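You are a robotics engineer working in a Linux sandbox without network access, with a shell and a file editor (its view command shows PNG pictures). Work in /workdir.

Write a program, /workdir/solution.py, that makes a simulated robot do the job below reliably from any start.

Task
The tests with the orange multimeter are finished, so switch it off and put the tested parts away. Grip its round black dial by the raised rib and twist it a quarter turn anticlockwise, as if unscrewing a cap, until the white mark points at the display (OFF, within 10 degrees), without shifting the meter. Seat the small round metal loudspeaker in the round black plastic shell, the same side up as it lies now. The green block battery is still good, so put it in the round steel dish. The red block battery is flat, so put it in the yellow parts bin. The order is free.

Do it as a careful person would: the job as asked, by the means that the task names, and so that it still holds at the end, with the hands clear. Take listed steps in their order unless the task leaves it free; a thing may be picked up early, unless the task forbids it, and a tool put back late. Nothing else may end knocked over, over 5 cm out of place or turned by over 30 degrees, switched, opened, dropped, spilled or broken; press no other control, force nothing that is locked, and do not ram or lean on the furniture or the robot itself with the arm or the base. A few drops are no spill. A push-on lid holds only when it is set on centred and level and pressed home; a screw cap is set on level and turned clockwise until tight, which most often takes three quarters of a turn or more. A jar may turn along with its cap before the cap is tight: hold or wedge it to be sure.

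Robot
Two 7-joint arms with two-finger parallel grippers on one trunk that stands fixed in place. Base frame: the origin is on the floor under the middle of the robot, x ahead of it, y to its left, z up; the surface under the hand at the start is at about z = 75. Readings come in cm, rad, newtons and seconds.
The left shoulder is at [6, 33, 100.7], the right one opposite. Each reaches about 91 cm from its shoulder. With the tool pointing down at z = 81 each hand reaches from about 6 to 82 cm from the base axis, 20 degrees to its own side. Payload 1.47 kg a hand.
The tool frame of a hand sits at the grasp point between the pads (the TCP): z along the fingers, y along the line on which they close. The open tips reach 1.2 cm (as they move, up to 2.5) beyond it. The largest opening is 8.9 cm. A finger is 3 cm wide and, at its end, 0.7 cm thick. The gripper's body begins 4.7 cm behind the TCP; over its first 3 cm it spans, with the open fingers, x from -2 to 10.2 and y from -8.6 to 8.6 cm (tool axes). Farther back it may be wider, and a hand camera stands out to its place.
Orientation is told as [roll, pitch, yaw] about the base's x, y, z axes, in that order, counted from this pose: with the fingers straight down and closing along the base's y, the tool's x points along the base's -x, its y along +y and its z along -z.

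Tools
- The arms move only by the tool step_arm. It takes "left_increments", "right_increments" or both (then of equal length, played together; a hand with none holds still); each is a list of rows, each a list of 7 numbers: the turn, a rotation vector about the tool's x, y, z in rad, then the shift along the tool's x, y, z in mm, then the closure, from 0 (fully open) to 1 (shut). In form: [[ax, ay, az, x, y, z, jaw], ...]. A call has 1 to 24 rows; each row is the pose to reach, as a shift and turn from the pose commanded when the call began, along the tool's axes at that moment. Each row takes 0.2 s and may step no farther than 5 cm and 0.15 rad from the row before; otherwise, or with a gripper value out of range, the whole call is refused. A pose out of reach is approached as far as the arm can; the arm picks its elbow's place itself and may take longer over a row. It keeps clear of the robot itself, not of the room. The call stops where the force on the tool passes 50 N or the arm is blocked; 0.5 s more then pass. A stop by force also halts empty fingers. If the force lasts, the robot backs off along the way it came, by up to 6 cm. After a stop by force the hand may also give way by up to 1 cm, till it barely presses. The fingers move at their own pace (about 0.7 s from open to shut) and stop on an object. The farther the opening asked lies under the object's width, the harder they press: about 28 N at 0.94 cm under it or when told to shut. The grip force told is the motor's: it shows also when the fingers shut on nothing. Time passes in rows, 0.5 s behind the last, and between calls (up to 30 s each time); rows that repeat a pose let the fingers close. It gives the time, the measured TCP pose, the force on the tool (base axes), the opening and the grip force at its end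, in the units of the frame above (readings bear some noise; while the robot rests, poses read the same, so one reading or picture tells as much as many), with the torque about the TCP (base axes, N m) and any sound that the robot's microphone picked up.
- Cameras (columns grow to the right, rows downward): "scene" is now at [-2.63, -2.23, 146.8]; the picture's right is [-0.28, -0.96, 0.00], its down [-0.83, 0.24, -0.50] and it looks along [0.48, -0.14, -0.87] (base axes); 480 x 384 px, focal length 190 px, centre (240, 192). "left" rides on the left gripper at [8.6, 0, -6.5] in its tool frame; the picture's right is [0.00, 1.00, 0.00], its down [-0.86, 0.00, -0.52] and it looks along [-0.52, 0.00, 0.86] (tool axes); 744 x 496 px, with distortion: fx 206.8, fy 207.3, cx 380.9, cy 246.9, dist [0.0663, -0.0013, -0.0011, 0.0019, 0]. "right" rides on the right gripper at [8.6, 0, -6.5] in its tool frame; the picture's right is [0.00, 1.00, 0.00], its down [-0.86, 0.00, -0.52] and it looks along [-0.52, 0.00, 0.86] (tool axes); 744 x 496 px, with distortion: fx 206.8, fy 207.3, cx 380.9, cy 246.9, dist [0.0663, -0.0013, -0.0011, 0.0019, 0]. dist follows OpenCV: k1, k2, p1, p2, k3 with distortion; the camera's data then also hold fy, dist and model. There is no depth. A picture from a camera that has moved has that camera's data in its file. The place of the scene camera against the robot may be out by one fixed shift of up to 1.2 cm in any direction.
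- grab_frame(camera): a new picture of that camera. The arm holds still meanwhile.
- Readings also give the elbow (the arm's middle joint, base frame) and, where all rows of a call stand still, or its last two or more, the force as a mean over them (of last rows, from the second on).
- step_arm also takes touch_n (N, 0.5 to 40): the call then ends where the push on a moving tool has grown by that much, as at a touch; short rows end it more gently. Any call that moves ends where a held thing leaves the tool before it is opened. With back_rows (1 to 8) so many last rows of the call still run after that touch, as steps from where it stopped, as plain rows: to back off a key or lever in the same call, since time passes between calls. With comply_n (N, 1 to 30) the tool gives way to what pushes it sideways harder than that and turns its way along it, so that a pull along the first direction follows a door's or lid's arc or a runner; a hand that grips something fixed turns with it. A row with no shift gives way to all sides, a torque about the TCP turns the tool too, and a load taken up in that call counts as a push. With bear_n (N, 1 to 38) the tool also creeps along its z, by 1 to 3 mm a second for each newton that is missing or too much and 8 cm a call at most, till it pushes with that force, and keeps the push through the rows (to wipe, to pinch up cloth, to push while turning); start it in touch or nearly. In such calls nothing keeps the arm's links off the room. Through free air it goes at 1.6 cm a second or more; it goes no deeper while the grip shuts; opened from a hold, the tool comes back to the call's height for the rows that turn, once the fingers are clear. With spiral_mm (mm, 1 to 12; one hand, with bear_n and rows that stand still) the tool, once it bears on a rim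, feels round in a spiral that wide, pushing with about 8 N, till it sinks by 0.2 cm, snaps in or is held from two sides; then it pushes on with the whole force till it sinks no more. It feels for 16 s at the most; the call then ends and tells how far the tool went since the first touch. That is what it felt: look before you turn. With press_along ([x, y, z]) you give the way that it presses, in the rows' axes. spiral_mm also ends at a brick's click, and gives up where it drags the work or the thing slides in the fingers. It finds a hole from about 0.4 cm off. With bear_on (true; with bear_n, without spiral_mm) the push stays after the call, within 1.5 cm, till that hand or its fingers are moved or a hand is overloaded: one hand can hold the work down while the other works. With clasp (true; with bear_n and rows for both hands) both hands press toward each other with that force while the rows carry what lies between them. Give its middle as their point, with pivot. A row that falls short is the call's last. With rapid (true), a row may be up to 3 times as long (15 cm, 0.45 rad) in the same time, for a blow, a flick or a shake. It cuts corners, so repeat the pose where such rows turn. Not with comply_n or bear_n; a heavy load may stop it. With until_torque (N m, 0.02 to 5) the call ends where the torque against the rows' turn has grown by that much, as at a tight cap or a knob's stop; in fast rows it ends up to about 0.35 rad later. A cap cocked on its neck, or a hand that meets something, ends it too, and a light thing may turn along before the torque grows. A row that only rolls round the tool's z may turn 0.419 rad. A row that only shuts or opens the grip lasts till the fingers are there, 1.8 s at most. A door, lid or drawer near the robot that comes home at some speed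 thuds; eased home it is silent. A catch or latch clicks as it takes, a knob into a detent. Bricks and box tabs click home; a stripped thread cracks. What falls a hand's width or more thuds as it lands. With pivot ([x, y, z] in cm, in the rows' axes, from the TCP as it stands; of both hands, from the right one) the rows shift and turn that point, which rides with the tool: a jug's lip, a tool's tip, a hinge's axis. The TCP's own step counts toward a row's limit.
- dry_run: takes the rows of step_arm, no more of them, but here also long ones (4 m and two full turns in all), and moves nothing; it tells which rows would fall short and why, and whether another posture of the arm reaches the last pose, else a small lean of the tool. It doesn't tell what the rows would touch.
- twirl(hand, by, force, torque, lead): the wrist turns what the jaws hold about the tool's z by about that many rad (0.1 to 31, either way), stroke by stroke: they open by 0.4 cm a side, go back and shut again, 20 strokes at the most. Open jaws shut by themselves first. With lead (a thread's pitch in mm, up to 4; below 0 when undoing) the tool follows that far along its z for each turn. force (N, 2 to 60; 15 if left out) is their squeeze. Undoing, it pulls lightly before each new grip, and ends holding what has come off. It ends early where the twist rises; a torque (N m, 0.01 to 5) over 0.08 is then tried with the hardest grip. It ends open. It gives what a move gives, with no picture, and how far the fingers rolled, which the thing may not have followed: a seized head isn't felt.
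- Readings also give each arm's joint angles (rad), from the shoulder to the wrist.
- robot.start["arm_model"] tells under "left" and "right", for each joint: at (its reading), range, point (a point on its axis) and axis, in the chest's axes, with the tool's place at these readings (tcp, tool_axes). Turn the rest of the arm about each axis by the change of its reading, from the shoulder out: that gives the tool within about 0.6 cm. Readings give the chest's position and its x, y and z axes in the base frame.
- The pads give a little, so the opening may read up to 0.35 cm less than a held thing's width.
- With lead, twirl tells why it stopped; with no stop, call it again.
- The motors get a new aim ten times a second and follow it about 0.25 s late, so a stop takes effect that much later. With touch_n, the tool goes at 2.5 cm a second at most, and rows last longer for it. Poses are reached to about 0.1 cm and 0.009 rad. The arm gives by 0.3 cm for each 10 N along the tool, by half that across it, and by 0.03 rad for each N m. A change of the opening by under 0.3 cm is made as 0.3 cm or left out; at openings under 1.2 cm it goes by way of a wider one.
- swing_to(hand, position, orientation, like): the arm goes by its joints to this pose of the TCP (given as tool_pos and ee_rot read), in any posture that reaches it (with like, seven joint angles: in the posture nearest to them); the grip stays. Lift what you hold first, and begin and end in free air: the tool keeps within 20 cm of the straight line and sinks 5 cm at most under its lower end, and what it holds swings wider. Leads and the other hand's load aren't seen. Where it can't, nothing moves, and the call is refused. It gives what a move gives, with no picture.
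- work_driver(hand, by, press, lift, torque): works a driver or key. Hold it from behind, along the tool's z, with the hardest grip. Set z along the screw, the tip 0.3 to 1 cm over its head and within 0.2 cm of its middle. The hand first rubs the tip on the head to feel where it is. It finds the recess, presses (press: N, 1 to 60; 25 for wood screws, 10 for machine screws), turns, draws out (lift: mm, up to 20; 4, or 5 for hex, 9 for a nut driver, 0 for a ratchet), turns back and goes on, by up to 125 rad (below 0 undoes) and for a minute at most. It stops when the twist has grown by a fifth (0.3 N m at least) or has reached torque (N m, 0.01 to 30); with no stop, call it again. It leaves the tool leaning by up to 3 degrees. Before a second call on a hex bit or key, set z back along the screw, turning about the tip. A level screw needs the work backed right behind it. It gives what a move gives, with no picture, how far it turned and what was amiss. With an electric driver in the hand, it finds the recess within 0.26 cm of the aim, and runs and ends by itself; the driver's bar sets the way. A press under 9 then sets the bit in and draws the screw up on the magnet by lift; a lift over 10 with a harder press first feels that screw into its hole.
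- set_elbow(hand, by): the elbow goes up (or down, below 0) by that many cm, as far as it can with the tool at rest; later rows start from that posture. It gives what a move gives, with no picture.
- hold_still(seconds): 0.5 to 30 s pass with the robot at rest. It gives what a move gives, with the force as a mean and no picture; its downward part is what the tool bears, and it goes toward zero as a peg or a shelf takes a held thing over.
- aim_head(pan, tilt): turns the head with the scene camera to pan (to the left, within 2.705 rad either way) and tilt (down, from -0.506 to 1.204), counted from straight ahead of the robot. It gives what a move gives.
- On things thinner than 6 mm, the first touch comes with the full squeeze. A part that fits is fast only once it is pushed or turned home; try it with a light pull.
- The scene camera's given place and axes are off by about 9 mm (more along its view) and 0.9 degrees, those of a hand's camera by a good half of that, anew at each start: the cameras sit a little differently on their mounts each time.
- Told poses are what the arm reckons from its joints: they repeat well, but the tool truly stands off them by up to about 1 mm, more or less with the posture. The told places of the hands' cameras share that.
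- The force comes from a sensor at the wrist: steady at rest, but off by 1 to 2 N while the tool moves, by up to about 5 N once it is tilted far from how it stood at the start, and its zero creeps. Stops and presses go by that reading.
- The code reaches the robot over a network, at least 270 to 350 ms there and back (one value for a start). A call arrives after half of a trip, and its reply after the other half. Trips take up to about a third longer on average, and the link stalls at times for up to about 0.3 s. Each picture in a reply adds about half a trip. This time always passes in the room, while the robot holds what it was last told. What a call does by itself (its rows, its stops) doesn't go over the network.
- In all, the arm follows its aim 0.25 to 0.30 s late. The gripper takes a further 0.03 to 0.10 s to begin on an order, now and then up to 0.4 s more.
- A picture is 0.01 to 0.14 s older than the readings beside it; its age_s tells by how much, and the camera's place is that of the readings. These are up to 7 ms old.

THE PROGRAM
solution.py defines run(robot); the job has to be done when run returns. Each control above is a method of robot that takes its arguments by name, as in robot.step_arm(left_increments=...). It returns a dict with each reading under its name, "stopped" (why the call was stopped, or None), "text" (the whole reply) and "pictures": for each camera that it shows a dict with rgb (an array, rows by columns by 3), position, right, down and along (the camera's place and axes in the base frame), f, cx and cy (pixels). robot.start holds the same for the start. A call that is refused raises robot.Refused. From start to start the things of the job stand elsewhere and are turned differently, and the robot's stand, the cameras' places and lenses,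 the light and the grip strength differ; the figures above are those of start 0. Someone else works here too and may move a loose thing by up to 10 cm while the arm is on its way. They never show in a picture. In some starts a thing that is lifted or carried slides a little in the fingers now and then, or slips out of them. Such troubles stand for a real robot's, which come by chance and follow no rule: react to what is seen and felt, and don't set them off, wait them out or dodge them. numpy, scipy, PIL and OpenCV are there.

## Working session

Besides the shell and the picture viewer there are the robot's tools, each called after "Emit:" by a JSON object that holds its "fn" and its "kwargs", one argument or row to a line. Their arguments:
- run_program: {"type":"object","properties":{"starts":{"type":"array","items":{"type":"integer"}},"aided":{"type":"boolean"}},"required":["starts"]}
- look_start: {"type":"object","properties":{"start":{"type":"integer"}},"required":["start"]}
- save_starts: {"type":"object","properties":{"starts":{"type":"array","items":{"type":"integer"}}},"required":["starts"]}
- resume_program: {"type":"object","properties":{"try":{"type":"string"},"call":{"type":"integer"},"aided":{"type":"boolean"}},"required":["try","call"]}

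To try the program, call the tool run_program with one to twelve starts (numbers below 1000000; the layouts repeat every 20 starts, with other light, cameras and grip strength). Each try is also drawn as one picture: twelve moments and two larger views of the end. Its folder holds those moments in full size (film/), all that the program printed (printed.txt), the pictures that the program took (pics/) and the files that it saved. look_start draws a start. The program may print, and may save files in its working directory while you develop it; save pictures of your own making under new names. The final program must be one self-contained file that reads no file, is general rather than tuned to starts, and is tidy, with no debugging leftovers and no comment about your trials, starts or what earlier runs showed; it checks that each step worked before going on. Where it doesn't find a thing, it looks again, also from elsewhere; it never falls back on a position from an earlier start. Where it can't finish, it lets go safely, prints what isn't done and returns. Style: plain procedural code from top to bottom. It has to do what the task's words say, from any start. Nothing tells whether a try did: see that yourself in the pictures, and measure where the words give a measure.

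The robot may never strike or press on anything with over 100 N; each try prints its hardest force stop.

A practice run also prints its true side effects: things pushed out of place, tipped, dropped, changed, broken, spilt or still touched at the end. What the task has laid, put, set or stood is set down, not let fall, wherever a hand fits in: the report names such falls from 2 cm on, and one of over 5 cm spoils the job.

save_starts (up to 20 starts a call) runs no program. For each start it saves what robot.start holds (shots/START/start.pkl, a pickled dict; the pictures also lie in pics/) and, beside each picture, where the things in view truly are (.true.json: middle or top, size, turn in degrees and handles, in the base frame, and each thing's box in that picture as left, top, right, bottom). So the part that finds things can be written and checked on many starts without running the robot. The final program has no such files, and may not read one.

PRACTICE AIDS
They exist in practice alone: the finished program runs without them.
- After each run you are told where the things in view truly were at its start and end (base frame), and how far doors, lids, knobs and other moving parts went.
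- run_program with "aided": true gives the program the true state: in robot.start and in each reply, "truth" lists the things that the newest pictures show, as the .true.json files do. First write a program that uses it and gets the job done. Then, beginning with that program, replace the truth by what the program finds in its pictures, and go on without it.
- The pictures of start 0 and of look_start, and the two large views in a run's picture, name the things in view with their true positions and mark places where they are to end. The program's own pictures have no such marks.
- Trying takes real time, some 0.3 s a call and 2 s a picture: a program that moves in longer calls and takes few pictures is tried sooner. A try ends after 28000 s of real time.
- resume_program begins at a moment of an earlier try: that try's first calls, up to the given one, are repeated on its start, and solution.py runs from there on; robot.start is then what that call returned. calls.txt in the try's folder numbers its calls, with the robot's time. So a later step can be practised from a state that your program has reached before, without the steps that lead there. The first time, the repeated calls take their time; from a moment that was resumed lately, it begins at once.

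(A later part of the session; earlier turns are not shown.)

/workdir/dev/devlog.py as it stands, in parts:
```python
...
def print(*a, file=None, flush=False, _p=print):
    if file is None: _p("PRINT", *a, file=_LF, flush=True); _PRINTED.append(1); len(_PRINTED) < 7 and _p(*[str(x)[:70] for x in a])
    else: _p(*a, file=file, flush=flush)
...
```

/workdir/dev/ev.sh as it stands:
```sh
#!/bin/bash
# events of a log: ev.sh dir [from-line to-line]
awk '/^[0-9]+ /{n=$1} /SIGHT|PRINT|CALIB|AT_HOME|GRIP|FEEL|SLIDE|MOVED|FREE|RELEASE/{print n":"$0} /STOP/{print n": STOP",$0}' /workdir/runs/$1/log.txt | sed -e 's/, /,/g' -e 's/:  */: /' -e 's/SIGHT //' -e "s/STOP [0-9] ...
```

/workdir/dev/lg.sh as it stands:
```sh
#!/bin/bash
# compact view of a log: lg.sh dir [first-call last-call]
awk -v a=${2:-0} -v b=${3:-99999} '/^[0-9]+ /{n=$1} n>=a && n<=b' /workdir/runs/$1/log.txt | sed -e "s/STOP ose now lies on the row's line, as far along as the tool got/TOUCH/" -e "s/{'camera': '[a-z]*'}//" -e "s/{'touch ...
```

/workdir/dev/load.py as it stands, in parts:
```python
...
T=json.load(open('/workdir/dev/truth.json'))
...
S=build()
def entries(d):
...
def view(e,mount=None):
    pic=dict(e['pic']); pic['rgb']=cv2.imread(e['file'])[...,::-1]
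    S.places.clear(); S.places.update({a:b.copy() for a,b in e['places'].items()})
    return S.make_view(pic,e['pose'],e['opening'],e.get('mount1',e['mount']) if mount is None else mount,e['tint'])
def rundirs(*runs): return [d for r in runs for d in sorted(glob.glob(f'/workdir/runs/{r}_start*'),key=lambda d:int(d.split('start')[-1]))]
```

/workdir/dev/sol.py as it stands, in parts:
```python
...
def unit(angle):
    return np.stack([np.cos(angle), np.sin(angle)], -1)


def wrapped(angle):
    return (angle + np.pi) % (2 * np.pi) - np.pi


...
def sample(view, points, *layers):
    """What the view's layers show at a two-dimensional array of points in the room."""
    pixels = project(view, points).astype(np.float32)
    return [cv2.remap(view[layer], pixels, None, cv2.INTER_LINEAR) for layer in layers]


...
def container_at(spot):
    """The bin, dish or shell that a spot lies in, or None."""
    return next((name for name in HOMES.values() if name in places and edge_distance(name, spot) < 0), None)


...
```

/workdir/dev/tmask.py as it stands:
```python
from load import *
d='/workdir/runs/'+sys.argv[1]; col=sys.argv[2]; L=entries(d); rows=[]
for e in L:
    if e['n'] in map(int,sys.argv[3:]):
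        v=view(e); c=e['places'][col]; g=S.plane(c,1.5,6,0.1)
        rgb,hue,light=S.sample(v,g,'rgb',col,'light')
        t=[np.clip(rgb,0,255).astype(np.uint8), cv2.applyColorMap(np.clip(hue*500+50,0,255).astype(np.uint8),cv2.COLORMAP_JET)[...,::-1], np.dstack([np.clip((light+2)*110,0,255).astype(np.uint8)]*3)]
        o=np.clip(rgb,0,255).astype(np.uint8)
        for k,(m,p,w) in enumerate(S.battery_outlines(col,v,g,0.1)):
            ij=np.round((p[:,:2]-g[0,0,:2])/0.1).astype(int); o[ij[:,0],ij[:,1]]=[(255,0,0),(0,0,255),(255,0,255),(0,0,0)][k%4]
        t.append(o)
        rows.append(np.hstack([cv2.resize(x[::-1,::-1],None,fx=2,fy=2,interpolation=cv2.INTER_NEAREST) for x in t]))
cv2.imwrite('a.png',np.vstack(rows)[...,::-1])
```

View /workdir/dev/a.png

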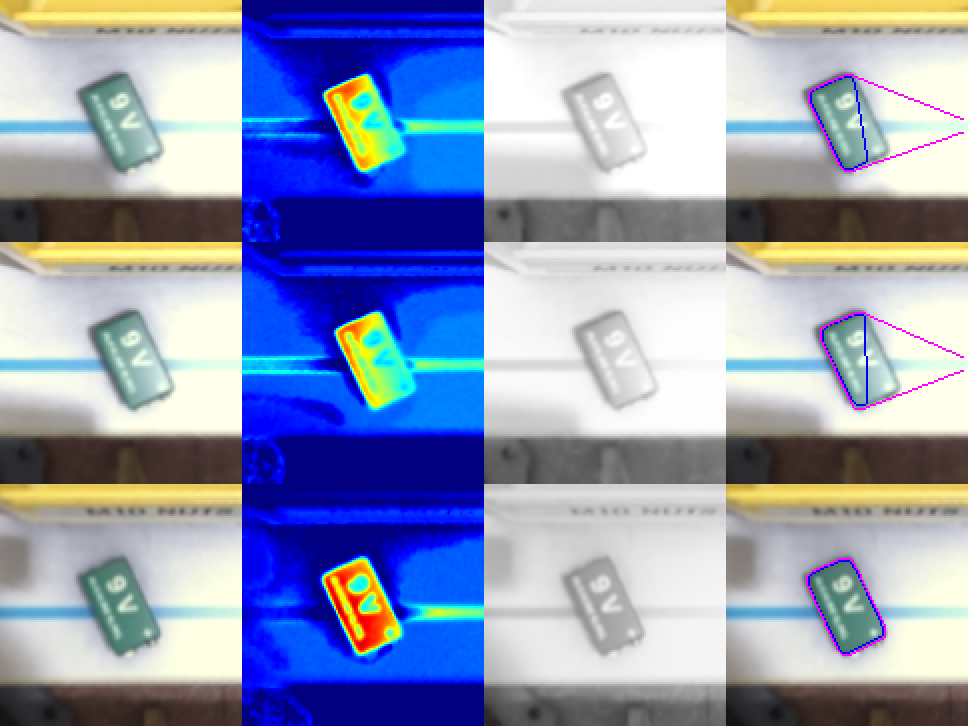

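```bash
cd /workdir/dev && cat tdet.py; python3 -c "
import json; T=json.load(open('truth.json')); print(type(T), list(T)[:3]); print(T['17'] if isinstance(T,dict) else T[17])"; cat ed.py
```

```text
# re-run every logged sighting with the current detectors:  tdet.py names runs...
from load import *; import vis, collections
names=sys.argv[1].split(','); stats=collections.defaultdict(list); ims=[]; cnt=collections.Counter()
for d in rundirs(*sys.argv[2:]):
    L=entries(d)
    for k,e in enumerate(L):
        for name,nv,c,half,res in e['sights']:
            t=e['truth'].get(name)
            if name not in names or t is None or np.abs(c[:2]-t[:2]).max()>half: continue
            if nv>1:
                cnt[d,name]+=1
                if cnt[d,name]>3: continue
            V=[view(x) for x in L[k-nv+1:k+1]]
            if nv>1 and name!='bin': S.sight('bin',V,c,half); S.sight('dish',V,c,half)
            ok=S.sight(name,V,c,half); kind=(name,'survey' if nv>1 else e['tag'][0].split(':')[0])
            p=S.places.get(name)
            err=np.linalg.norm(p[:2]-t[:2]) if ok else 9
            ya=0 if not ok or name not in('red','green','bin') else np.degrees(abs(S.wrapped(p[2]-np.radians(t[3]-90))) if name=='bin' else abs(S.wrapped(2*(p[2]-np.radians(t[3]))))/2)
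            stats[kind].append((err,ya))
            lim={'dish':.8,'bin':.6,'red':.45,'green':.45}.get(name,.3)*(2 if nv>1 else 1)
            if err>lim or ya>8:
                print(d.split('/')[-1],e['n'],kind,t,(p[:2]-t[:2]).round(2) if ok else None,round(ya))
                if nv==1 and len(ims)<32:
                    big=name in('bin','dish')
                    g=S.plane(t,t[2]-75+.4,18 if big else 6,.18 if big else .06); rgb,col=S.sample(V[0],g,'rgb',name if name in('red','green') else 'yellow')
                    ims+=[rgb.clip(0,255).astype(np.uint8),(col*400+60).clip(0,255).astype(np.uint8)]
for k,v in sorted(stats.items()):
    v=np.array(v); g=v[v[:,0]<9]; print(k,len(v),'miss',len(v)-len(g),'err med/90/max',np.percentile(g[:,0],[50,90,100]).round(2) if len(g) else '','yaw',np.percentile(g[:,1],[50,100]).round(1) if len(g) else '')
if ims: vis.sheet(ims,8,'a.png')
<class 'dict'> ['0', '1', '2']
{'dial': [34.5, 30.0, 0], 'speaker': [59.4, -25.0, -162.0], 'shell': [49.9, -4.1, 0], 'green': [31.9, -37.2, -155.0], 'red': [49.0, -12.9, 161.0], 'dish': [36.4, -8.4, 0], 'bin': [48.0, -39.0, -90.0]}
def rep(path,*pairs):
    s=open(path).read()
    for a,b in zip(pairs[::2],pairs[1::2]):
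        assert s.count(a)==1,(path,s.count(a),a[:80])
        s=s.replace(a,b)
    open(path,'w').write(s)
def func(path,name,new):
    import re
    s=open(path).read()
    m=re.search(r'^def '+name+r'\(.*?(?=^def |^# -----|\Z)',s,re.S|re.M); assert m,name
    s=s[:m.start()]+(new.strip('\n')+'\n\n\n' if new else '')+s[m.end():]
    if path.startswith('p6'): s=s.rstrip('\n')+'\n'
    open(path,'w').write(s)
```

```bash
cd /workdir/dev && ./ev.sh 015_start208 7 75 | cut -c1-130
```

```text
41: CALIBRATE [0.035,-0.006,-0.015,0.002,-0.01,0.003]
41: bin 7 [48.36,-44.18,3.14]
41: bottle 7 [75.0,-41.0]
41: dish 7 [34.4,-14.6]
41: shell 7 [47.6,-13.4]
41: speaker 7 [56.8,-32.2]
41: green 7 [62.6,-38.52,1.57]
41: red 7 [51.41,-20.71,-2.65]
44: bin 1 [47.75,-43.87,3.15]
47: speaker 1 [56.71,-32.07]
47: AT_HOME speaker False
47: GRIP speaker [56.71,-31.65,78.13,0.0,-0.23,4.71] 2.7
54: speaker 1 [56.7,-31.96]
56: STOP [56.67,-31.69,78.6] [-0.002,-0.226,-1.571] op 4.07 F [0.0,-0.4,1.1] E122 
59: PLAN_RELEASE [47.622,-12.929,79.61,-0.003,-0.228,4.712]
64: shell 1 [47.51,-13.34]
64: PLAN_RELEASE [47.534,-12.866,79.61,-0.003,-0.228,4.714]
72: SPEAKER_SLIDE 0.26
74: STOP [47.52,-13.09,80.32] [-0.005,-0.227,-1.572] op 2.69 F [0.2,-0.3,1.0] E124 
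75: FEEL_FOR_SEAT False
75:PRINT Trouble: the loudspeaker did not come to rest where it should
79: FREE_SPOT [55.23,-10.08]
79: PLAN_RELEASE [55.304,-9.882,78.71,-0.003,-0.228,4.455]
84: STOP [55.26,-9.82,79.33] [-0.006,-0.23,-1.831] op 2.69 F [-0.6,-0.5,1.8] E119 
89: speaker 1 [55.09,-10.09]
89: AT_HOME speaker False
89: GRIP speaker [55.09,-10.09,78.19,0.0,0.0,4.45] 2.7
94: speaker 1 [55.11,-10.04]
96: STOP [55.17,-10.07,78.62] [0.002,0.0,-1.836] op 4.16 F [-0.3,-0.3,2.0] E121 
99: PLAN_RELEASE [47.546,-13.336,79.72,-0.005,0.002,4.456]
104: shell 1 [47.31,-14.48]
104: PLAN_RELEASE [47.343,-14.477,79.72,-0.005,0.002,4.457]
111: SPEAKER_SLIDE -0.22
112: STOP [47.34,-14.51,80.1] [-0.002,0.002,-1.826] op 2.65 F [-0.2,-0.2,1.1] E127 
113: STOP [47.25,-14.45,79.47] [0.004,0.002,-1.821] op 2.65 F [-0.3,-0.3,1.1] E126 STOP d from two sides; the 
113: FEEL_FOR_SEAT True
118: speaker 1 [46.96,-14.6]
118: shell 1 [47.02,-14.57]
118: speaker 1 [46.96,-14.6]
118: AT_HOME speaker True
121: green 1 [62.6,-38.31,1.58]
121: AT_HOME green False
121: GRIP green [62.97,-36.55,78.59,0.21,0.54,1.58] 2.6
126: STOP [63.06,-36.54,88.42] [0.215,0.543,1.59] op 3.99 F [0.0,-0.1,0.8] E120 
126:PRINT Trouble: the hand met something on its way down
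130: green 1 [62.58,-38.43,-1.53]
130: AT_HOME green False
130: GRIP green [62.91,-36.66,78.59,0.21,0.54,1.61] 2.6
134: STOP [62.96,-36.63,88.5] [0.211,0.541,1.609] op 3.99 F [-0.4,0.0,1.7] E121 
134:PRINT Trouble: the hand met something on its way down
138: green 1 [62.62,-38.42,1.61]
138: AT_HOME green False
138: GRIP green [62.95,-36.65,78.59,0.21,0.54,1.61] 2.6
142: STOP [62.99,-36.68,88.5] [0.213,0.539,1.609] op 3.99 F [-0.4,0.1,1.3] E121 
142:PRINT Trouble: the hand met something on its way down
157: bin 7 [47.83,-44.0,3.14]
157: bottle 7 [75.0,-42.0]
157: dish 7 [34.4,-14.8]
157: shell 7 [47.0,-14.6]
157: speaker 7 [46.8,-14.8]
157: green 7 [62.61,-38.62,1.58]
157: red 7 [51.33,-20.58,0.51]
160: bin 1 [47.84,-43.89,3.15]
163: green 1 [62.61,-38.38,1.58]
163: AT_HOME green False
163: GRIP green [62.98,-36.61,78.59,0.21,0.54,1.58] 2.6
167: STOP [63.05,-36.66,88.45] [0.213,0.543,1.586] op 3.99 F [-0.3,0.0,1.1] E121 
167:PRINT Trouble: the hand met something on its way down
171: green 1 [62.58,-38.35,-1.53]
```

```bash
cd /workdir/dev && W=200 ./lg.sh 015_start208 47 118 | grep -v "grab_frame" | cut -c1-190; python3 -c "
import json; T=json.load(open('truth.json')); print(T['8'])"
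```

```text
   SIGHT speaker 1 [56.71,-32.07,0.0]
   AT_HOME speaker False
   GRIP speaker [56.71,-31.65,78.13,0.0,-0.23,4.71] 2.7
49 t 95.9 r 1  [56.8,-25.12,94.03] [0.0,0.002,1.576] op 4.07 F [0.2,-0.5,0.5] E128 
50 t 101.2 r 22  [56.73,-30.91,93.97] [0.005,-0.201,-1.948] op 4.07 F [-0.1,-0.2,0.7] E127 
51 t 102.6 r 3  [56.69,-31.55,93.99] [-0.003,-0.224,-1.571] op 4.07 F [0.2,-0.2,0.9] E127 
52 t 103.7 r 1  [56.73,-31.68,93.97] [0.005,-0.225,-1.573] op 4.07 F [-0.1,-0.4,0.7] E127 
53 t 108.6 r 20 T4 [56.62,-31.66,84.14] [0.002,-0.227,-1.571] op 4.07 F [-0.4,-1.0,0.1] E124 
   SIGHT speaker 1 [56.7,-31.96,0.0]
55 t 111.7 r 9 T4 [56.77,-31.68,80.17] [-0.003,-0.226,-1.571] op 4.07 F [-0.1,-0.5,1.0] E123 
56 t 114.6 r 11 T2.5 [56.67,-31.69,78.6] [-0.002,-0.226,-1.571] op 4.07 F [0.0,-0.4,1.1] E122 TOUCH
57 t 115.6 r 1  [56.72,-31.58,78.7] [-0.003,-0.226,-1.571] op 4.07 F [0.0,-0.6,0.6] E122 
58 t 117.1 r 1  [56.73,-31.6,78.71] [-0.003,-0.228,-1.571] op 2.69 F [0.1,-0.7,0.8] E122 
59 t 118.3 r 2  [56.67,-31.61,81.74] [-0.003,-0.228,-1.571] op 2.69 F [-0.1,-0.4,0.3] E124 
   PLAN_RELEASE [47.622,-12.929,79.61,-0.003,-0.228,4.712]
62 t 120.0 r 1  [56.68,-31.6,82.39] [-0.003,-0.226,-1.571] op 2.69 F [-0.1,-0.4,0.5] E124 
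63 t 122.1 r 6  [47.57,-20.57,84.02] [0.003,-0.004,-1.569] op 2.69 F [0.0,-0.9,0.0] E127 
   SIGHT shell 1 [47.51,-13.34,0.0]
   PLAN_RELEASE [47.534,-12.866,79.61,-0.003,-0.228,4.714]
66 t 124.8 r 4  [47.6,-12.78,82.46] [-0.004,-0.227,-1.571] op 2.69 F [-0.1,-0.5,0.4] E125 
67 t 125.8 r 1  [47.41,-12.89,82.54] [-0.004,-0.227,-1.562] op 2.69 F [0.1,-0.4,0.5] E125 
68 t 126.9 r 1  [47.57,-12.82,82.52] [-0.005,-0.227,-1.571] op 2.69 F [-0.1,-0.2,0.3] E125 
69 t 128.0 r 1 T4 [47.53,-12.95,82.14] [0.005,-0.229,-1.574] op 2.69 F [0.2,-0.3,0.2] E125 
70 t 129.1 r 1  [47.6,-12.9,82.02] [-0.003,-0.227,-1.564] op 2.69 F [-0.2,-0.3,0.4] E125 
71 t 130.1 r 1  [47.49,-12.87,82.13] [-0.007,-0.234,-1.571] op 2.69 F [0.0,-0.8,0.0] E125 
   SPEAKER_SLIDE 0.26
73 t 131.7 r 1  [47.52,-13.1,82.11] [-0.004,-0.225,-1.572] op 2.69 F [-0.2,-0.5,0.2] E125 
74 t 135.4 r 22 T2.5 [47.52,-13.09,80.32] [-0.005,-0.227,-1.572] op 2.69 F [0.2,-0.3,1.0] E124 TOUCH
75 t 152.8 r 3 {'bear_n': 5,'spiral_mm': 5} [47.55,-13.7,79.75] [-0.012,-0.239,-1.569] op 2.69 F [1.2,-0.9,5.5] E124 
   FEEL_FOR_SEAT False
PRINT Trouble: the loudspeaker did not come to rest where it should
76 t 153.9 r 1  [47.54,-13.69,79.75] [-0.012,-0.239,-1.569] op 2.69 F [1.3,-0.9,5.5] E124 
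77 t 155.2 r 2  [47.43,-13.68,82.58] [-0.016,-0.239,-1.565] op 2.69 F [0.0,-0.2,0.8] E126 
78 t 157.0 r 5  [47.36,-13.68,93.9] [0.0,0.0,-1.566] op 2.69 F [-0.1,-0.7,0.1] E130 
   FREE_SPOT [55.23,-10.08]
   PLAN_RELEASE [55.304,-9.882,78.71,-0.003,-0.228,4.455]
81 t 160.0 r 6  [55.42,-9.88,82.58] [0.0,-0.229,-1.829] op 2.69 F [-0.1,-0.5,0.9] E121 
82 t 161.0 r 1  [55.31,-9.88,82.53] [-0.001,-0.229,-1.831] op 2.69 F [0.1,-0.4,0.8] E121 
83 t 162.5 r 3 T4 [55.27,-9.91,81.19] [-0.003,-0.222,-1.824] op 2.69 F [-0.4,0.0,1.1] E120 
84 t 166.3 r 22 T2.5 [55.26,-9.82,79.33] [-0.006,-0.23,-1.831] op 2.69 F [-0.6,-0.5,1.8] E119 TOUCH
85 t 167.6 r 1  [55.28,-9.85,79.31] [-0.006,-0.23,-1.831] op 3.36 F [0.3,-0.5,1.0] E119 
86 t 170.5 r 10  [55.26,-9.88,93.98] [-0.005,-0.231,-1.829] op 3.36 F [0.0,-1.0,0.2] E124 
88 t 172.1 r 2  [53.42,-16.93,93.99] [-0.002,-0.002,-1.826] op 3.36 F [-0.1,0.0,1.2] E128 
   SIGHT speaker 1 [55.09,-10.09,0.0]
   AT_HOME speaker False
   GRIP speaker [55.09,-10.09,78.19,0.0,0.0,4.45] 2.7
91 t 174.3 r 1  [53.42,-16.96,93.96] [-0.004,0.002,-1.827] op 4.16 F [-0.3,0.1,0.7] E128 
92 t 175.7 r 2  [55.06,-10.08,93.97] [0.002,0.002,-1.834] op 4.16 F [-0.1,-0.4,0.7] E126 
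93 t 180.5 r 20 T4 [55.08,-10.06,84.23] [0.002,0.0,-1.836] op 4.16 F [0.0,-0.4,0.8] E124 
   SIGHT speaker 1 [55.11,-10.04,0.0]
95 t 183.7 r 9 T4 [55.03,-10.14,80.2] [0.0,0.0,-1.827] op 4.16 F [0.1,-0.4,1.0] E122 
96 t 186.8 r 11 T2.5 [55.17,-10.07,78.62] [0.002,0.0,-1.836] op 4.16 F [-0.3,-0.3,2.0] E121 TOUCH
97 t 187.9 r 1  [55.07,-10.07,78.74] [-0.007,0.0,-1.827] op 4.16 F [-0.2,-0.6,1.1] E122 
98 t 189.2 r 1  [55.12,-10.09,78.82] [-0.005,0.002,-1.827] op 2.65 F [0.1,0.3,2.3] E122 
99 t 190.4 r 2  [55.08,-10.09,81.71] [-0.007,0.0,-1.827] op 2.65 F [0.2,-0.3,0.4] E123 
   PLAN_RELEASE [47.546,-13.336,79.72,-0.005,0.002,4.456]
102 t 192.1 r 1  [55.06,-10.12,82.48] [-0.007,0.0,-1.827] op 2.65 F [-0.3,-0.5,0.3] E123 
103 t 194.2 r 6  [45.64,-20.18,84.03] [-0.002,0.002,-1.826] op 2.65 F [-0.3,-0.3,0.5] E130 
   SIGHT shell 1 [47.31,-14.48,0.0]
   PLAN_RELEASE [47.343,-14.477,79.72,-0.005,0.002,4.457]
106 t 196.5 r 3  [47.48,-14.44,82.51] [-0.002,0.002,-1.828] op 2.65 F [0.1,-0.3,0.1] E127 
107 t 197.6 r 1  [47.3,-14.55,82.48] [-0.002,0.002,-1.828] op 2.65 F [-0.1,-0.1,0.1] E128 
108 t 198.6 r 1  [47.33,-14.42,82.5] [-0.002,0.002,-1.828] op 2.65 F [0.1,-0.3,0.2] E128 
109 t 199.7 r 1 T4 [47.36,-14.4,82.2] [-0.011,0.002,-1.826] op 2.65 F [-0.1,-0.2,0.3] E127 
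110 t 200.8 r 1  [47.32,-14.52,82.21] [-0.002,0.002,-1.826] op 2.65 F [-0.1,-0.4,0.5] E128 
   SPEAKER_SLIDE -0.22
112 t 205.4 r 22 T2.5 [47.34,-14.51,80.1] [-0.002,0.002,-1.826] op 2.65 F [-0.2,-0.2,1.1] E127 TOUCH
113 t 209.4 r 3 {'bear_n': 5,'spiral_mm': 5} [47.25,-14.45,79.47] [0.004,0.002,-1.821] op 2.65 F [-0.3,-0.3,1.1] E126 STOP d from two sides; the commanded pose is now the measured one
   FEEL_FOR_SEAT True
114 t 211.2 r 1  [47.26,-14.44,79.47] [0.004,0.002,-1.821] op 3.28 F [0.0,0.0,0.9] E126 
115 t 214.0 r 10  [47.33,-14.43,94.01] [0.004,0.002,-1.821] op 3.32 F [0.4,-0.1,0.6] E130 
117 t 215.7 r 2  [45.44,-21.37,94.01] [0.004,0.004,-1.821] op 3.28 F [-0.3,-0.7,0.5] E129 
   SIGHT speaker 1 [46.96,-14.6,0.0]
   SIGHT shell 1 [47.02,-14.57,0.0]
   SIGHT speaker 1 [46.96,-14.6,0.0]
   AT_HOME speaker True
{'dial': [34.5, 25.0, 0], 'speaker': [56.7, -32.2, 89.0], 'shell': [47.5, -13.5, 0], 'green': [62.6, -38.4, 92.0], 'red': [51.3, -20.9, -149.0], 'dish': [34.4, -14.8, 0], 'bin': [48.0, -44.0, -90.0]}
```

```bash
cd /workdir/dev && ./ev.sh 015_start208 76 140 | cut -c1-130; grep -h "STOP" /workdir/runs/01[015]_start*/log.txt | grep "op 4.[01]" | grep "touch_n': 2.5" | awk '{print $8,$9,$10,$11,$12,$13}' | head -20
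```

```text
171: AT_HOME green False
171: GRIP green [62.91,-36.57,78.59,0.21,0.54,1.61] 2.6
178: STOP [62.93,-36.59,88.48] [0.209,0.548,1.601] op 3.99 F [-0.2,0.0,2.0] E121 
178:PRINT Trouble: the hand met something on its way down
182: green 1 [62.59,-38.39,1.59]
182: AT_HOME green False
182: GRIP green [62.95,-36.63,78.59,0.21,0.54,1.59] 2.6
186: STOP [62.9,-36.58,88.47] [0.216,0.539,1.593] op 3.99 F [-0.5,0.0,1.7] E121 
186:PRINT Trouble: the hand met something on its way down
201: bin 7 [47.99,-44.07,3.15]
201: bottle 7 [75.5,-42.5]
201: dish 7 [34.4,-14.8]
201: shell 7 [47.0,-14.6]
201: speaker 7 [46.8,-15.0]
201: green 7 [62.59,-38.71,1.61]
201: red 7 [51.35,-20.44,0.45]
204: bin 1 [47.77,-43.89,3.14]
207: green 1 [62.59,-38.37,1.59]
207: AT_HOME green False
207: GRIP green [62.95,-36.61,78.59,0.21,0.54,1.59] 2.6
213: STOP [62.98,-36.65,88.47] [0.207,0.543,1.59] op 3.99 F [-0.4,0.3,1.6] E120 
213:PRINT Trouble: the hand met something on its way down
217: green 1 [62.64,-38.37,1.6]
217: AT_HOME green False
217: GRIP green [62.97,-36.6,78.59,0.21,0.54,1.6] 2.6
222: STOP [63.06,-36.56,88.43] [0.216,0.536,1.604] op 3.99 F [-0.1,0.3,1.3] E120 
222:PRINT Trouble: the hand met something on its way down
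226: green 1 [62.6,-38.33,1.61]
226: AT_HOME green False
226: GRIP green [62.92,-36.56,78.59,0.21,0.54,1.61] 2.6
231: STOP [62.97,-36.48,88.45] [0.209,0.539,1.607] op 3.99 F [-0.3,0.2,1.1] E121 
231:PRINT Trouble: the hand met something on its way down
246: bin 7 [47.54,-44.09,3.13]
246: bottle 7 [75.0,-41.5]
246: dish 7 [34.4,-14.6]
246: shell 7 [47.0,-14.6]
246: speaker 7 [46.8,-14.8]
246: green 7 [62.57,-38.52,1.6]
246: red 7 [51.53,-20.49,-2.66]
249: bin 1 [47.74,-43.92,3.14]
252: green 1 [62.58,-38.38,1.59]
252: AT_HOME green False
252: GRIP green [62.93,-36.62,78.59,0.21,0.54,1.59] 2.6
256: STOP [62.98,-36.6,88.43] [0.209,0.536,1.59] op 3.99 F [0.2,0.2,1.1] E118 
256:PRINT Trouble: the hand met something on its way down
260: green 1 [62.61,-38.35,1.6]
260: AT_HOME green False
260: GRIP green [62.95,-36.58,78.59,0.21,0.54,1.6] 2.6
266: STOP [62.95,-36.54,88.45] [0.208,0.546,1.606] op 3.99 F [-0.3,-0.2,1.3] E118 
266:PRINT Trouble: the hand met something on its way down
270: green 1 [62.61,-38.3,1.58]
270: AT_HOME green False
270: GRIP green [63.0,-36.54,78.59,0.21,0.54,1.58] 2.6
274: STOP [62.93,-36.43,88.37] [0.213,0.541,1.576] op 3.99 F [-0.4,0.1,1.4] E118 
274:PRINT Trouble: the hand met something on its way down
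289: bin 7 [47.74,-43.98,3.14]
289: bottle 7 [75.0,-42.0]
289: dish 7 [34.4,-14.8]
289: shell 7 [47.0,-14.6]
289: speaker 7 [46.8,-14.8]
289: green 7 [62.58,-38.61,1.61]
289: red 7 [51.26,-20.59,0.52]
292: bin 1 [47.7,-43.87,3.15]
295: green 1 [62.61,-38.34,1.61]
295: AT_HOME green False
[56.3, -24.91, 78.55] [0.002, 0.005, -1.574]
[55.05, -32.08, 78.39] [0.002, -0.002, -2.354]
[59.07, -30.54, 78.42] [-0.002, 0.002, -1.836]
[58.83, -29.14, 78.21] [-0.002, 0.001, -1.569]
[55.5, -23.01, 78.39] [-0.006, -0.002, -1.578]
[59.28, -30.48, 78.36] [0.003, 0.002, -2.094]
[37.9, -27.62, 80.83] [-0.002, -0.004, -3.114]
[52.15, -27.42, 78.34] [0.004, 0.0, -1.569]
[52.74, -26.98, 78.39] [0.002, -0.002, -1.834]
[63.4, -18.91, 78.37] [-0.005, -0.002, -1.569]
[51.39, -29.59, 78.36] [-0.004, 0.002, -1.834]
[45.44, -9.14, 79.37] [-0.003, 0.0, -1.833]
[59.35, -30.22, 78.44] [0.002, -0.002, 2.616]
[56.67, -31.69, 78.6] [-0.002, -0.226, -1.571]
[55.17, -10.07, 78.62] [0.002, 0.0, -1.836]
[52.3, -27.41, 78.39] [-0.002, -0.002, 2.618]
[31.74, -36.5, 79.26] [0.005, 0.122, -2.981]
[31.77, -36.6, 79.27] [0.0, 0.121, -2.977]
[51.5, 9.98, 78.17] [-0.002, -0.003, -3.105]
[51.58, -29.61, 78.22] [-0.002, 0.002, 2.618]
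```

```bash
cd /workdir/dev && ./ev.sh 015_start208 141 200 | cut -c1-130; grep -n "dry" /workdir/runs/015_start208/log.txt | head -5 | cut -c1-400
```

```text
295: GRIP green [62.61,-38.34,77.49,0.0,0.0,6.32] 4.8
302: green 1 None
302:PRINT The last look did not show the green battery
306: PLAN_RELEASE [34.368,-14.787,78.89,-0.002,0.0,4.481]
314: dish 1 [34.2,-14.8]
314: PLAN_RELEASE [34.168,-14.787,78.89,-0.002,0.0,4.476]
318: STOP [34.16,-14.74,79.47] [0.001,0.0,-1.808] op 4.81 F [0.5,-0.2,0.7] E116 
323: green 1 [34.02,-14.46,-0.23]
326: dish 1 [34.4,-14.6]
326: AT_HOME green True
329: red 1 [51.37,-20.55,0.54]
329: AT_HOME red False
329: GRIP red [51.37,-20.55,77.85,0.0,0.0,3.68] 2.6
334: red 1 [51.37,-20.64,0.52]
342: bin 1 [47.44,-43.95,3.15]
342: PLAN_RELEASE [44.937,-43.978,78.29,0.0,-0.002,3.151]
346: STOP [44.97,-43.93,78.58] [0.002,-0.003,-3.135] op 2.6 F [0.2,0.0,0.7] E113 
351: red 1 [44.81,-43.75,-0.0]
354: bin 1 [47.43,-43.94,3.15]
354: AT_HOME red True
357: speaker 1 [46.94,-14.58]
357: shell 1 [46.99,-14.6]
357: speaker 1 [46.94,-14.58]
357: AT_HOME speaker True
360: green 1 [33.95,-14.5,-0.23]
363: dish 1 [34.4,-15.0]
363: AT_HOME green True
366: red 1 [44.94,-43.78]
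369: bin 1 [47.4,-43.96,3.15]
369: AT_HOME red True
369:PRINT The multimeter is off and the parts are put away.
```

```bash
cd /workdir/dev && ./ev.sh 015_start218 7 150 | cut -c1-130;  python3 -c "
import json; T=json.load(open('truth.json')); print(T['18'])"
```

```text
44: CALIBRATE [-0.387,-0.207,-0.347,0.006,0.003,-0.002]
44: bin 7 [40.96,-49.18,6.29]
44: bottle 7 None
44: dish 7 [36.8,-26.6]
44: shell 7 [51.0,-13.8]
44: speaker 7 [58.0,-43.6]
44: green 7 [52.39,-34.33,-0.06]
44: red 7 [55.47,13.42,1.88]
47: bin 1 [41.14,-49.11,6.29]
50: speaker 1 [58.03,-43.61]
50: AT_HOME speaker False
50: GRIP speaker [58.03,-43.61,78.19,0.0,0.0,3.4] 2.7
55: speaker 1 [57.95,-43.68]
59: PLAN_RELEASE [51.003,-13.826,79.12,0.003,0.0,3.41]
65: shell 1 [51.11,-13.93]
65: PLAN_RELEASE [51.11,-13.954,79.12,0.003,0.0,3.409]
69: SPEAKER_SLIDE -0.04
70: STOP [51.14,-13.97,79.79] [0.007,-0.002,-2.875] op 2.68 F [0.3,0.0,-0.1] E126 
71: FEEL_FOR_SEAT False
71:PRINT Trouble: the loudspeaker did not come to rest where it should
76: FREE_SPOT [59.08,-18.74]
76: PLAN_RELEASE [59.083,-18.766,78.22,0.003,0.0,3.41]
80: STOP [59.1,-18.78,78.54] [0.003,0.0,-2.873] op 2.68 F [0.1,-0.2,1.0] E122 
85: speaker 1 [59.15,-18.86]
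85: AT_HOME speaker False
85: GRIP speaker [59.15,-18.86,78.19,0.0,0.0,3.4] 2.7
90: speaker 1 [58.91,-18.93]
98: PLAN_RELEASE [51.054,-13.65,79.3,-0.002,0.005,3.405]
103: shell 1 [51.56,-14.4]
103: PLAN_RELEASE [51.504,-14.119,79.3,-0.002,0.005,3.403]
110: SPEAKER_SLIDE 0.02
111: STOP [51.59,-14.12,79.79] [-0.005,0.005,-2.88] op 2.65 F [0.0,-0.1,0.7] E126 
112: STOP [51.4,-14.15,79.05] [-0.002,-0.002,-2.881] op 2.65 F [0.2,-0.1,0.2] E125 STOP d from two sides; the 
112: FEEL_FOR_SEAT True
117: speaker 1 [51.57,-14.21]
117: shell 1 [51.58,-14.23]
117: speaker 1 [51.57,-14.21]
117: AT_HOME speaker True
120: green 1 [51.79,-34.27,-0.1]
120: AT_HOME green False
120: GRIP green [51.79,-34.27,77.49,0.0,0.0,4.61] 4.8
125: green 1 [51.94,-34.42,-0.11]
130: PLAN_RELEASE [36.881,-26.644,78.93,-0.005,0.002,4.088]
135: dish 1 [36.8,-26.6]
135: PLAN_RELEASE [36.867,-26.663,78.93,-0.005,0.002,3.829]
139: STOP [36.89,-26.68,79.19] [-0.001,-0.004,-2.454] op 4.81 F [0.2,0.1,0.5] E130 
144: green 1 [36.94,-26.61,-0.88]
147: dish 1 [36.8,-26.8]
147: AT_HOME green True
150: red 1 [50.47,10.24,0.16]
153: red 1 [51.53,9.96,0.03]
153: AT_HOME red False
153: GRIP red [51.53,9.96,77.85,0.0,0.0,3.18] 2.6
160: red 1 [51.75,10.36,-0.01]
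165: STOP [51.5,9.98,78.17] [-0.002,-0.003,-3.105] op 4.03 F [0.3,0.3,1.0] E116 
168:PRINT Trouble: the fingers did not close properly on the red battery
172: red 1 [54.29,21.14,0.24]
175: red 1 [50.34,25.81,0.27]
178: red 1 [54.54,20.54,0.25]
181: red 1 [50.26,25.79,0.29]
184: red 1 [56.88,16.01,-1.12]
187: red 1 [54.15,21.22,-0.06]
190: red 1 [50.42,25.79,0.26]
193: red 1 [54.52,20.58,0.25]
193:PRINT Trouble: the red battery was not found
196: red 1 [54.39,20.94,0.24]
196: AT_HOME red False
196: GRIP red [54.39,20.94,77.85,0.0,0.0,3.38] 2.6
202:PRINT Trouble: the arm does not reach its pose
216: bin 7 [40.89,-49.29,-0.01]
216: bottle 7 [75.5,-47.0]
216: dish 7 [36.8,-26.8]
216: shell 7 [51.8,-14.2]
216: speaker 7 [51.6,-14.2]
216: green 7 [36.87,-26.43,-0.88]
216: red 7 [52.56,-24.44,-1.1]
219: bin 1 [41.09,-49.12,0.01]
222: red 1 [52.63,-24.66,-1.13]
222: AT_HOME red False
222: GRIP red [52.63,-24.66,77.85,0.0,0.0,2.01] 2.6
227: red 1 [52.48,-24.52,-1.11]
235: bin 1 [41.12,-49.07,0.01]
235: PLAN_RELEASE [40.622,-49.077,78.33,0.0,-0.002,3.148]
239: STOP [40.65,-49.09,78.28] [0.002,0.002,-3.135] op 2.59 F [-0.2,-0.1,0.4] E130 
244: red 1 [40.75,-49.01,-0.0]
247: bin 1 [41.12,-49.07,6.29]
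247: AT_HOME red True
250: speaker 1 [51.58,-14.15]
250: shell 1 [51.57,-14.22]
250: speaker 1 [51.58,-14.15]
250: AT_HOME speaker True
253: green 1 [36.9,-26.57,-0.87]
256: dish 1 [36.6,-26.8]
256: AT_HOME green True
259: red 1 [40.63,-49.08,-0.03]
262: bin 1 [41.12,-49.12,6.29]
262: AT_HOME red True
262:PRINT The multimeter is off and the parts are put away.
{'dial': [34.5, 20.0, 0], 'speaker': [57.8, -43.8, 96.0], 'shell': [51.0, -14.0, 0], 'green': [51.8, -34.4, -6.0], 'red': [52.3, -24.8, 116.0], 'dish': [36.6, -26.7, 0], 'bin': [40.9, -49.2, 90.0]}
```

```bash
cd /workdir/dev && python3 tmask.py 015_start218 red 150 153 160 172 175; python3 - <<'EOF'
from load import *
L=entries('/workdir/runs/015_start218')
ims=[cv2.imread(e['file']) for e in L if e['n'] in (150,172)]
cv2.imwrite('b.png',np.hstack(ims))
EOF
```

```text
(no output)
```

View /workdir/dev/a.png

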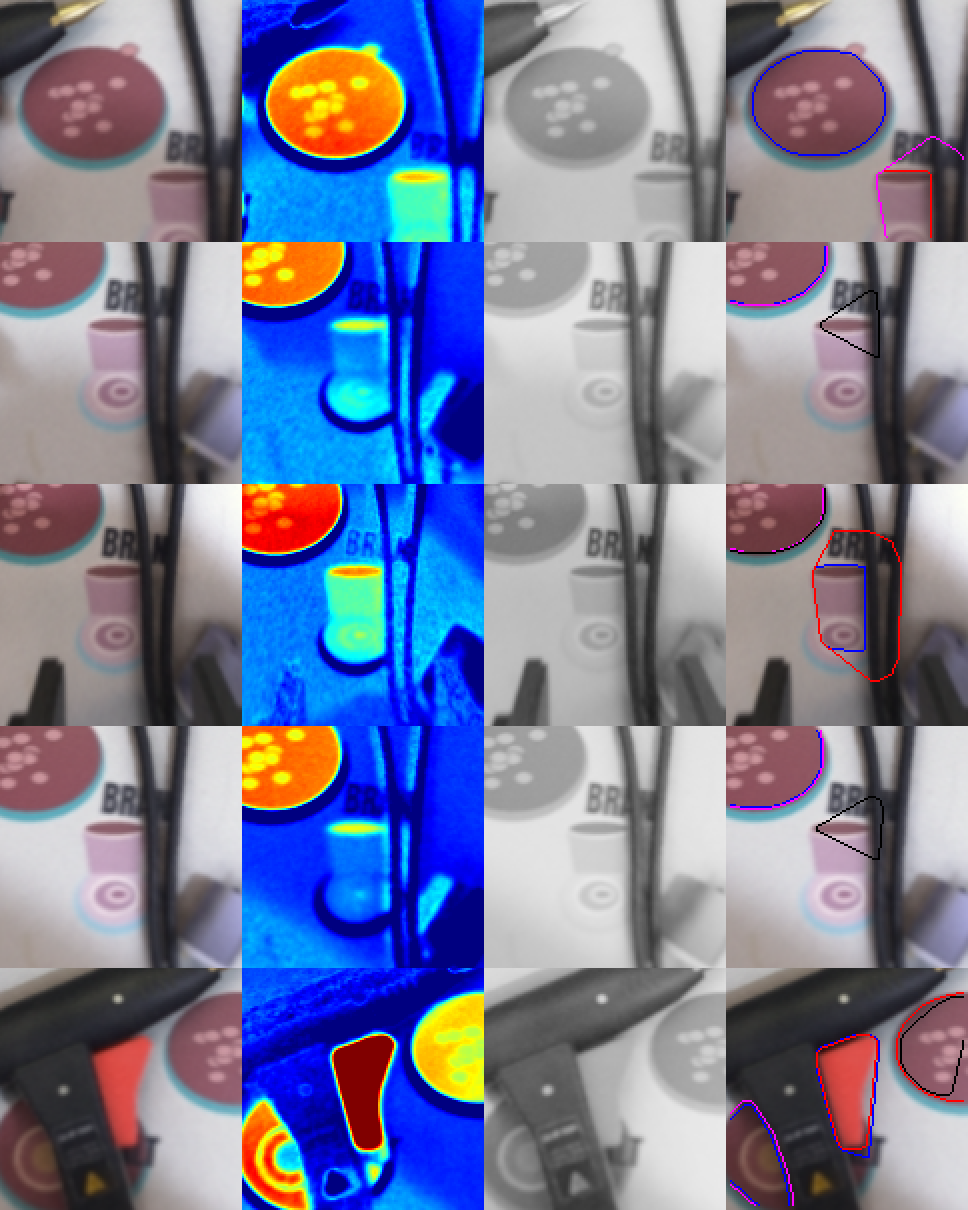

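View /workdir/dev/b.png

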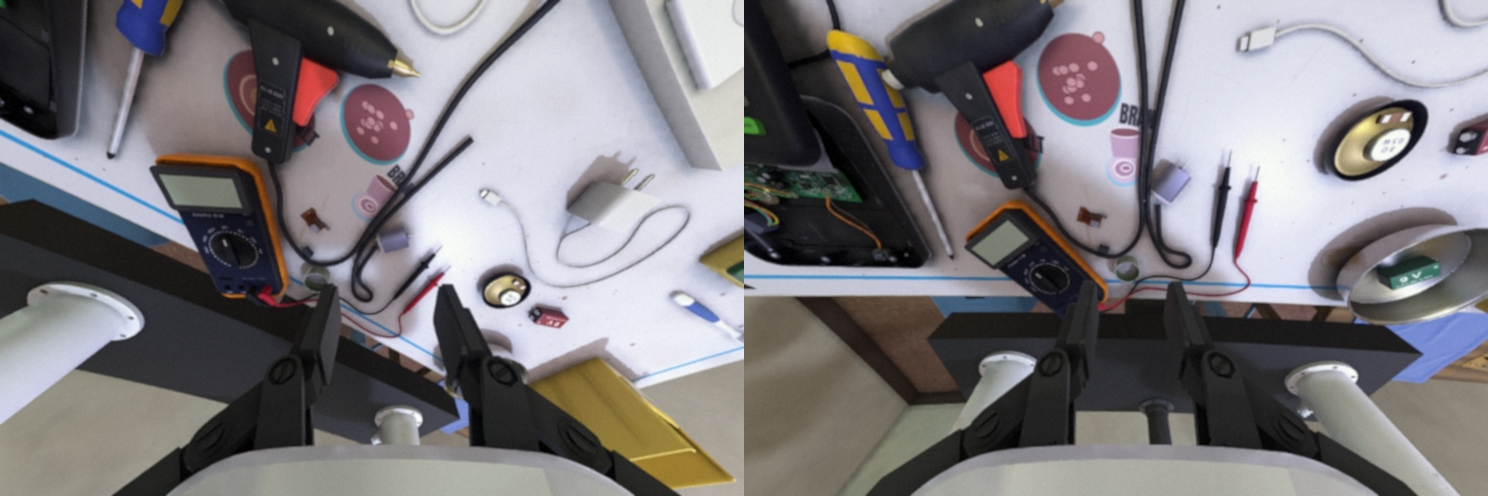

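```bash
cd /workdir/dev && cat > tlabel.py <<'EOF'
from load import *
faces={'red':[],'green':[]}
for d in rundirs('010','011'):
    for e in entries(d):
        for name,nv,c,half,res in e['sights']:
            t=e['truth'].get(name)
            if name in faces and nv==1 and res is not None and t is not None and np.linalg.norm(res[:2]-t[:2])<.5 and t[2]<76.2 and e['tag'][0].startswith('at_home') and len(faces[name])<40 and S.BIN_SIZE is not None:
                v=view(e)
                if S.container_at(res): continue
                yaw=res[2]+np.pi*(abs(S.wrapped(res[2]-np.radians(t[3])))>1.6)
                a,b=np.meshgrid(np.arange(-3,3.01,.05),np.arange(2,-2.01,-.05))
                g=np.dstack([res[:2]+a[...,None]*S.unit(yaw)+b[...,None]*S.unit(yaw+np.pi/2),np.full(a.shape,76.7)])
                faces[name].append(S.sample(v,g,'rgb')[0].clip(0,255))
rows=[]
for n,f in faces.items():
    print(n,len(f)); f=[np.mean(f,0)]+f[:23]
    while len(f)<24: f.append(f[0]*0)
    rows+=[np.hstack(f[i:i+8]) for i in range(0,24,8)]
cv2.imwrite('a.png',cv2.resize(np.vstack(rows).astype(np.uint8)[...,::-1],None,fx=1.4,fy=1.4))
pickle.dump(faces,open('faces.pkl','wb'))
EOF
python3 tlabel.py
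```

```text
red 18
green 36
```

View /workdir/dev/a.png

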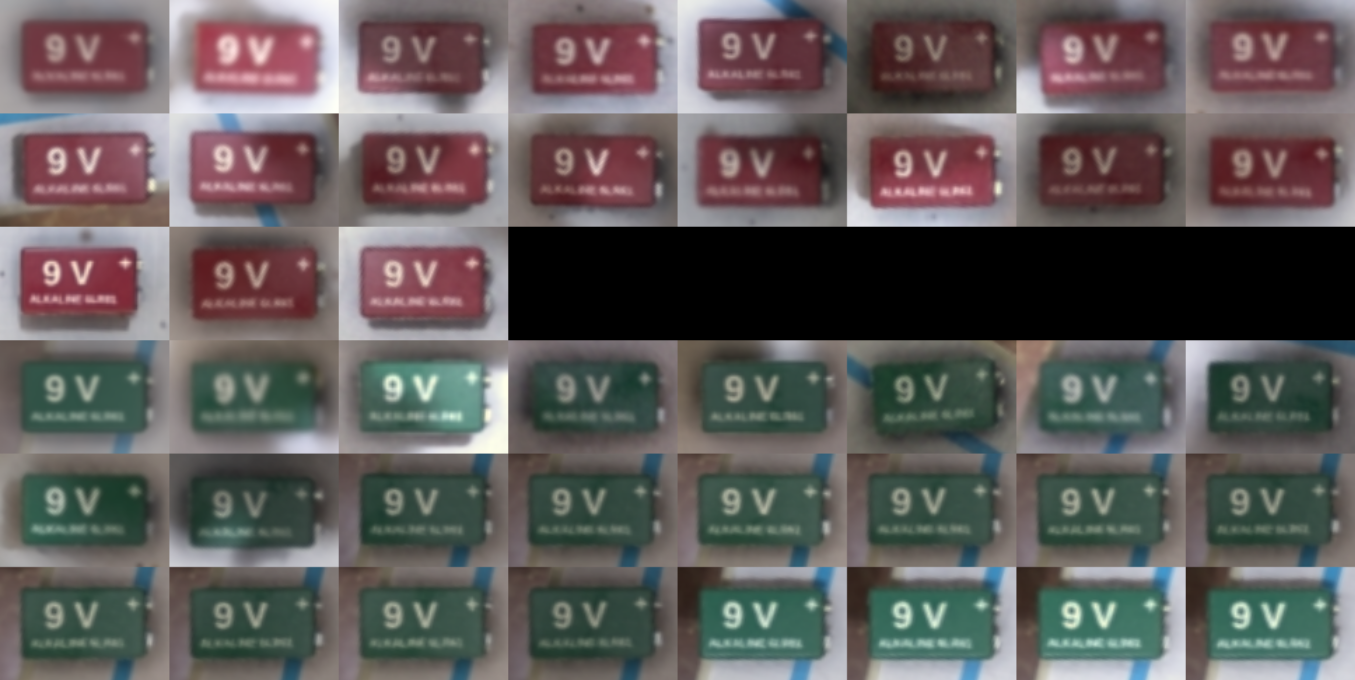

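```bash
cd /workdir/dev && cat > tlab2.py <<'EOF'
from load import *
faces=pickle.load(open('faces.pkl','rb'))
m=np.mean([f.mean(-1)/f[20:60,20:100].mean() for f in faces['red']+faces['green']],0)
m=(m-m[20:60,20:100].min())/(m[20:60,20:100].max()-m[20:60,20:100].min())
im=cv2.resize((m.clip(0,1)*255).astype(np.uint8),None,fx=10,fy=10,interpolation=cv2.INTER_CUBIC); im=np.dstack([im]*3)
for a in np.arange(-2.5,2.6,.5):
    x=int((a+3)/.05*10+5); cv2.line(im,(x,0),(x,810),(0,0,255),1); cv2.putText(im,'%.1f'%a,(x+2,14),0,.5,(0,0,255))
for b in np.arange(-1.5,1.6,.5):
    y=int((2-b)/.05*10+5); cv2.line(im,(0,y),(1210,y),(0,0,255),1); cv2.putText(im,'%.1f'%b,(2,y-2),0,.5,(0,0,255))
cv2.imwrite('a.png',im)
EOF
python3 tlab2.py
```

```text
(no output)
```

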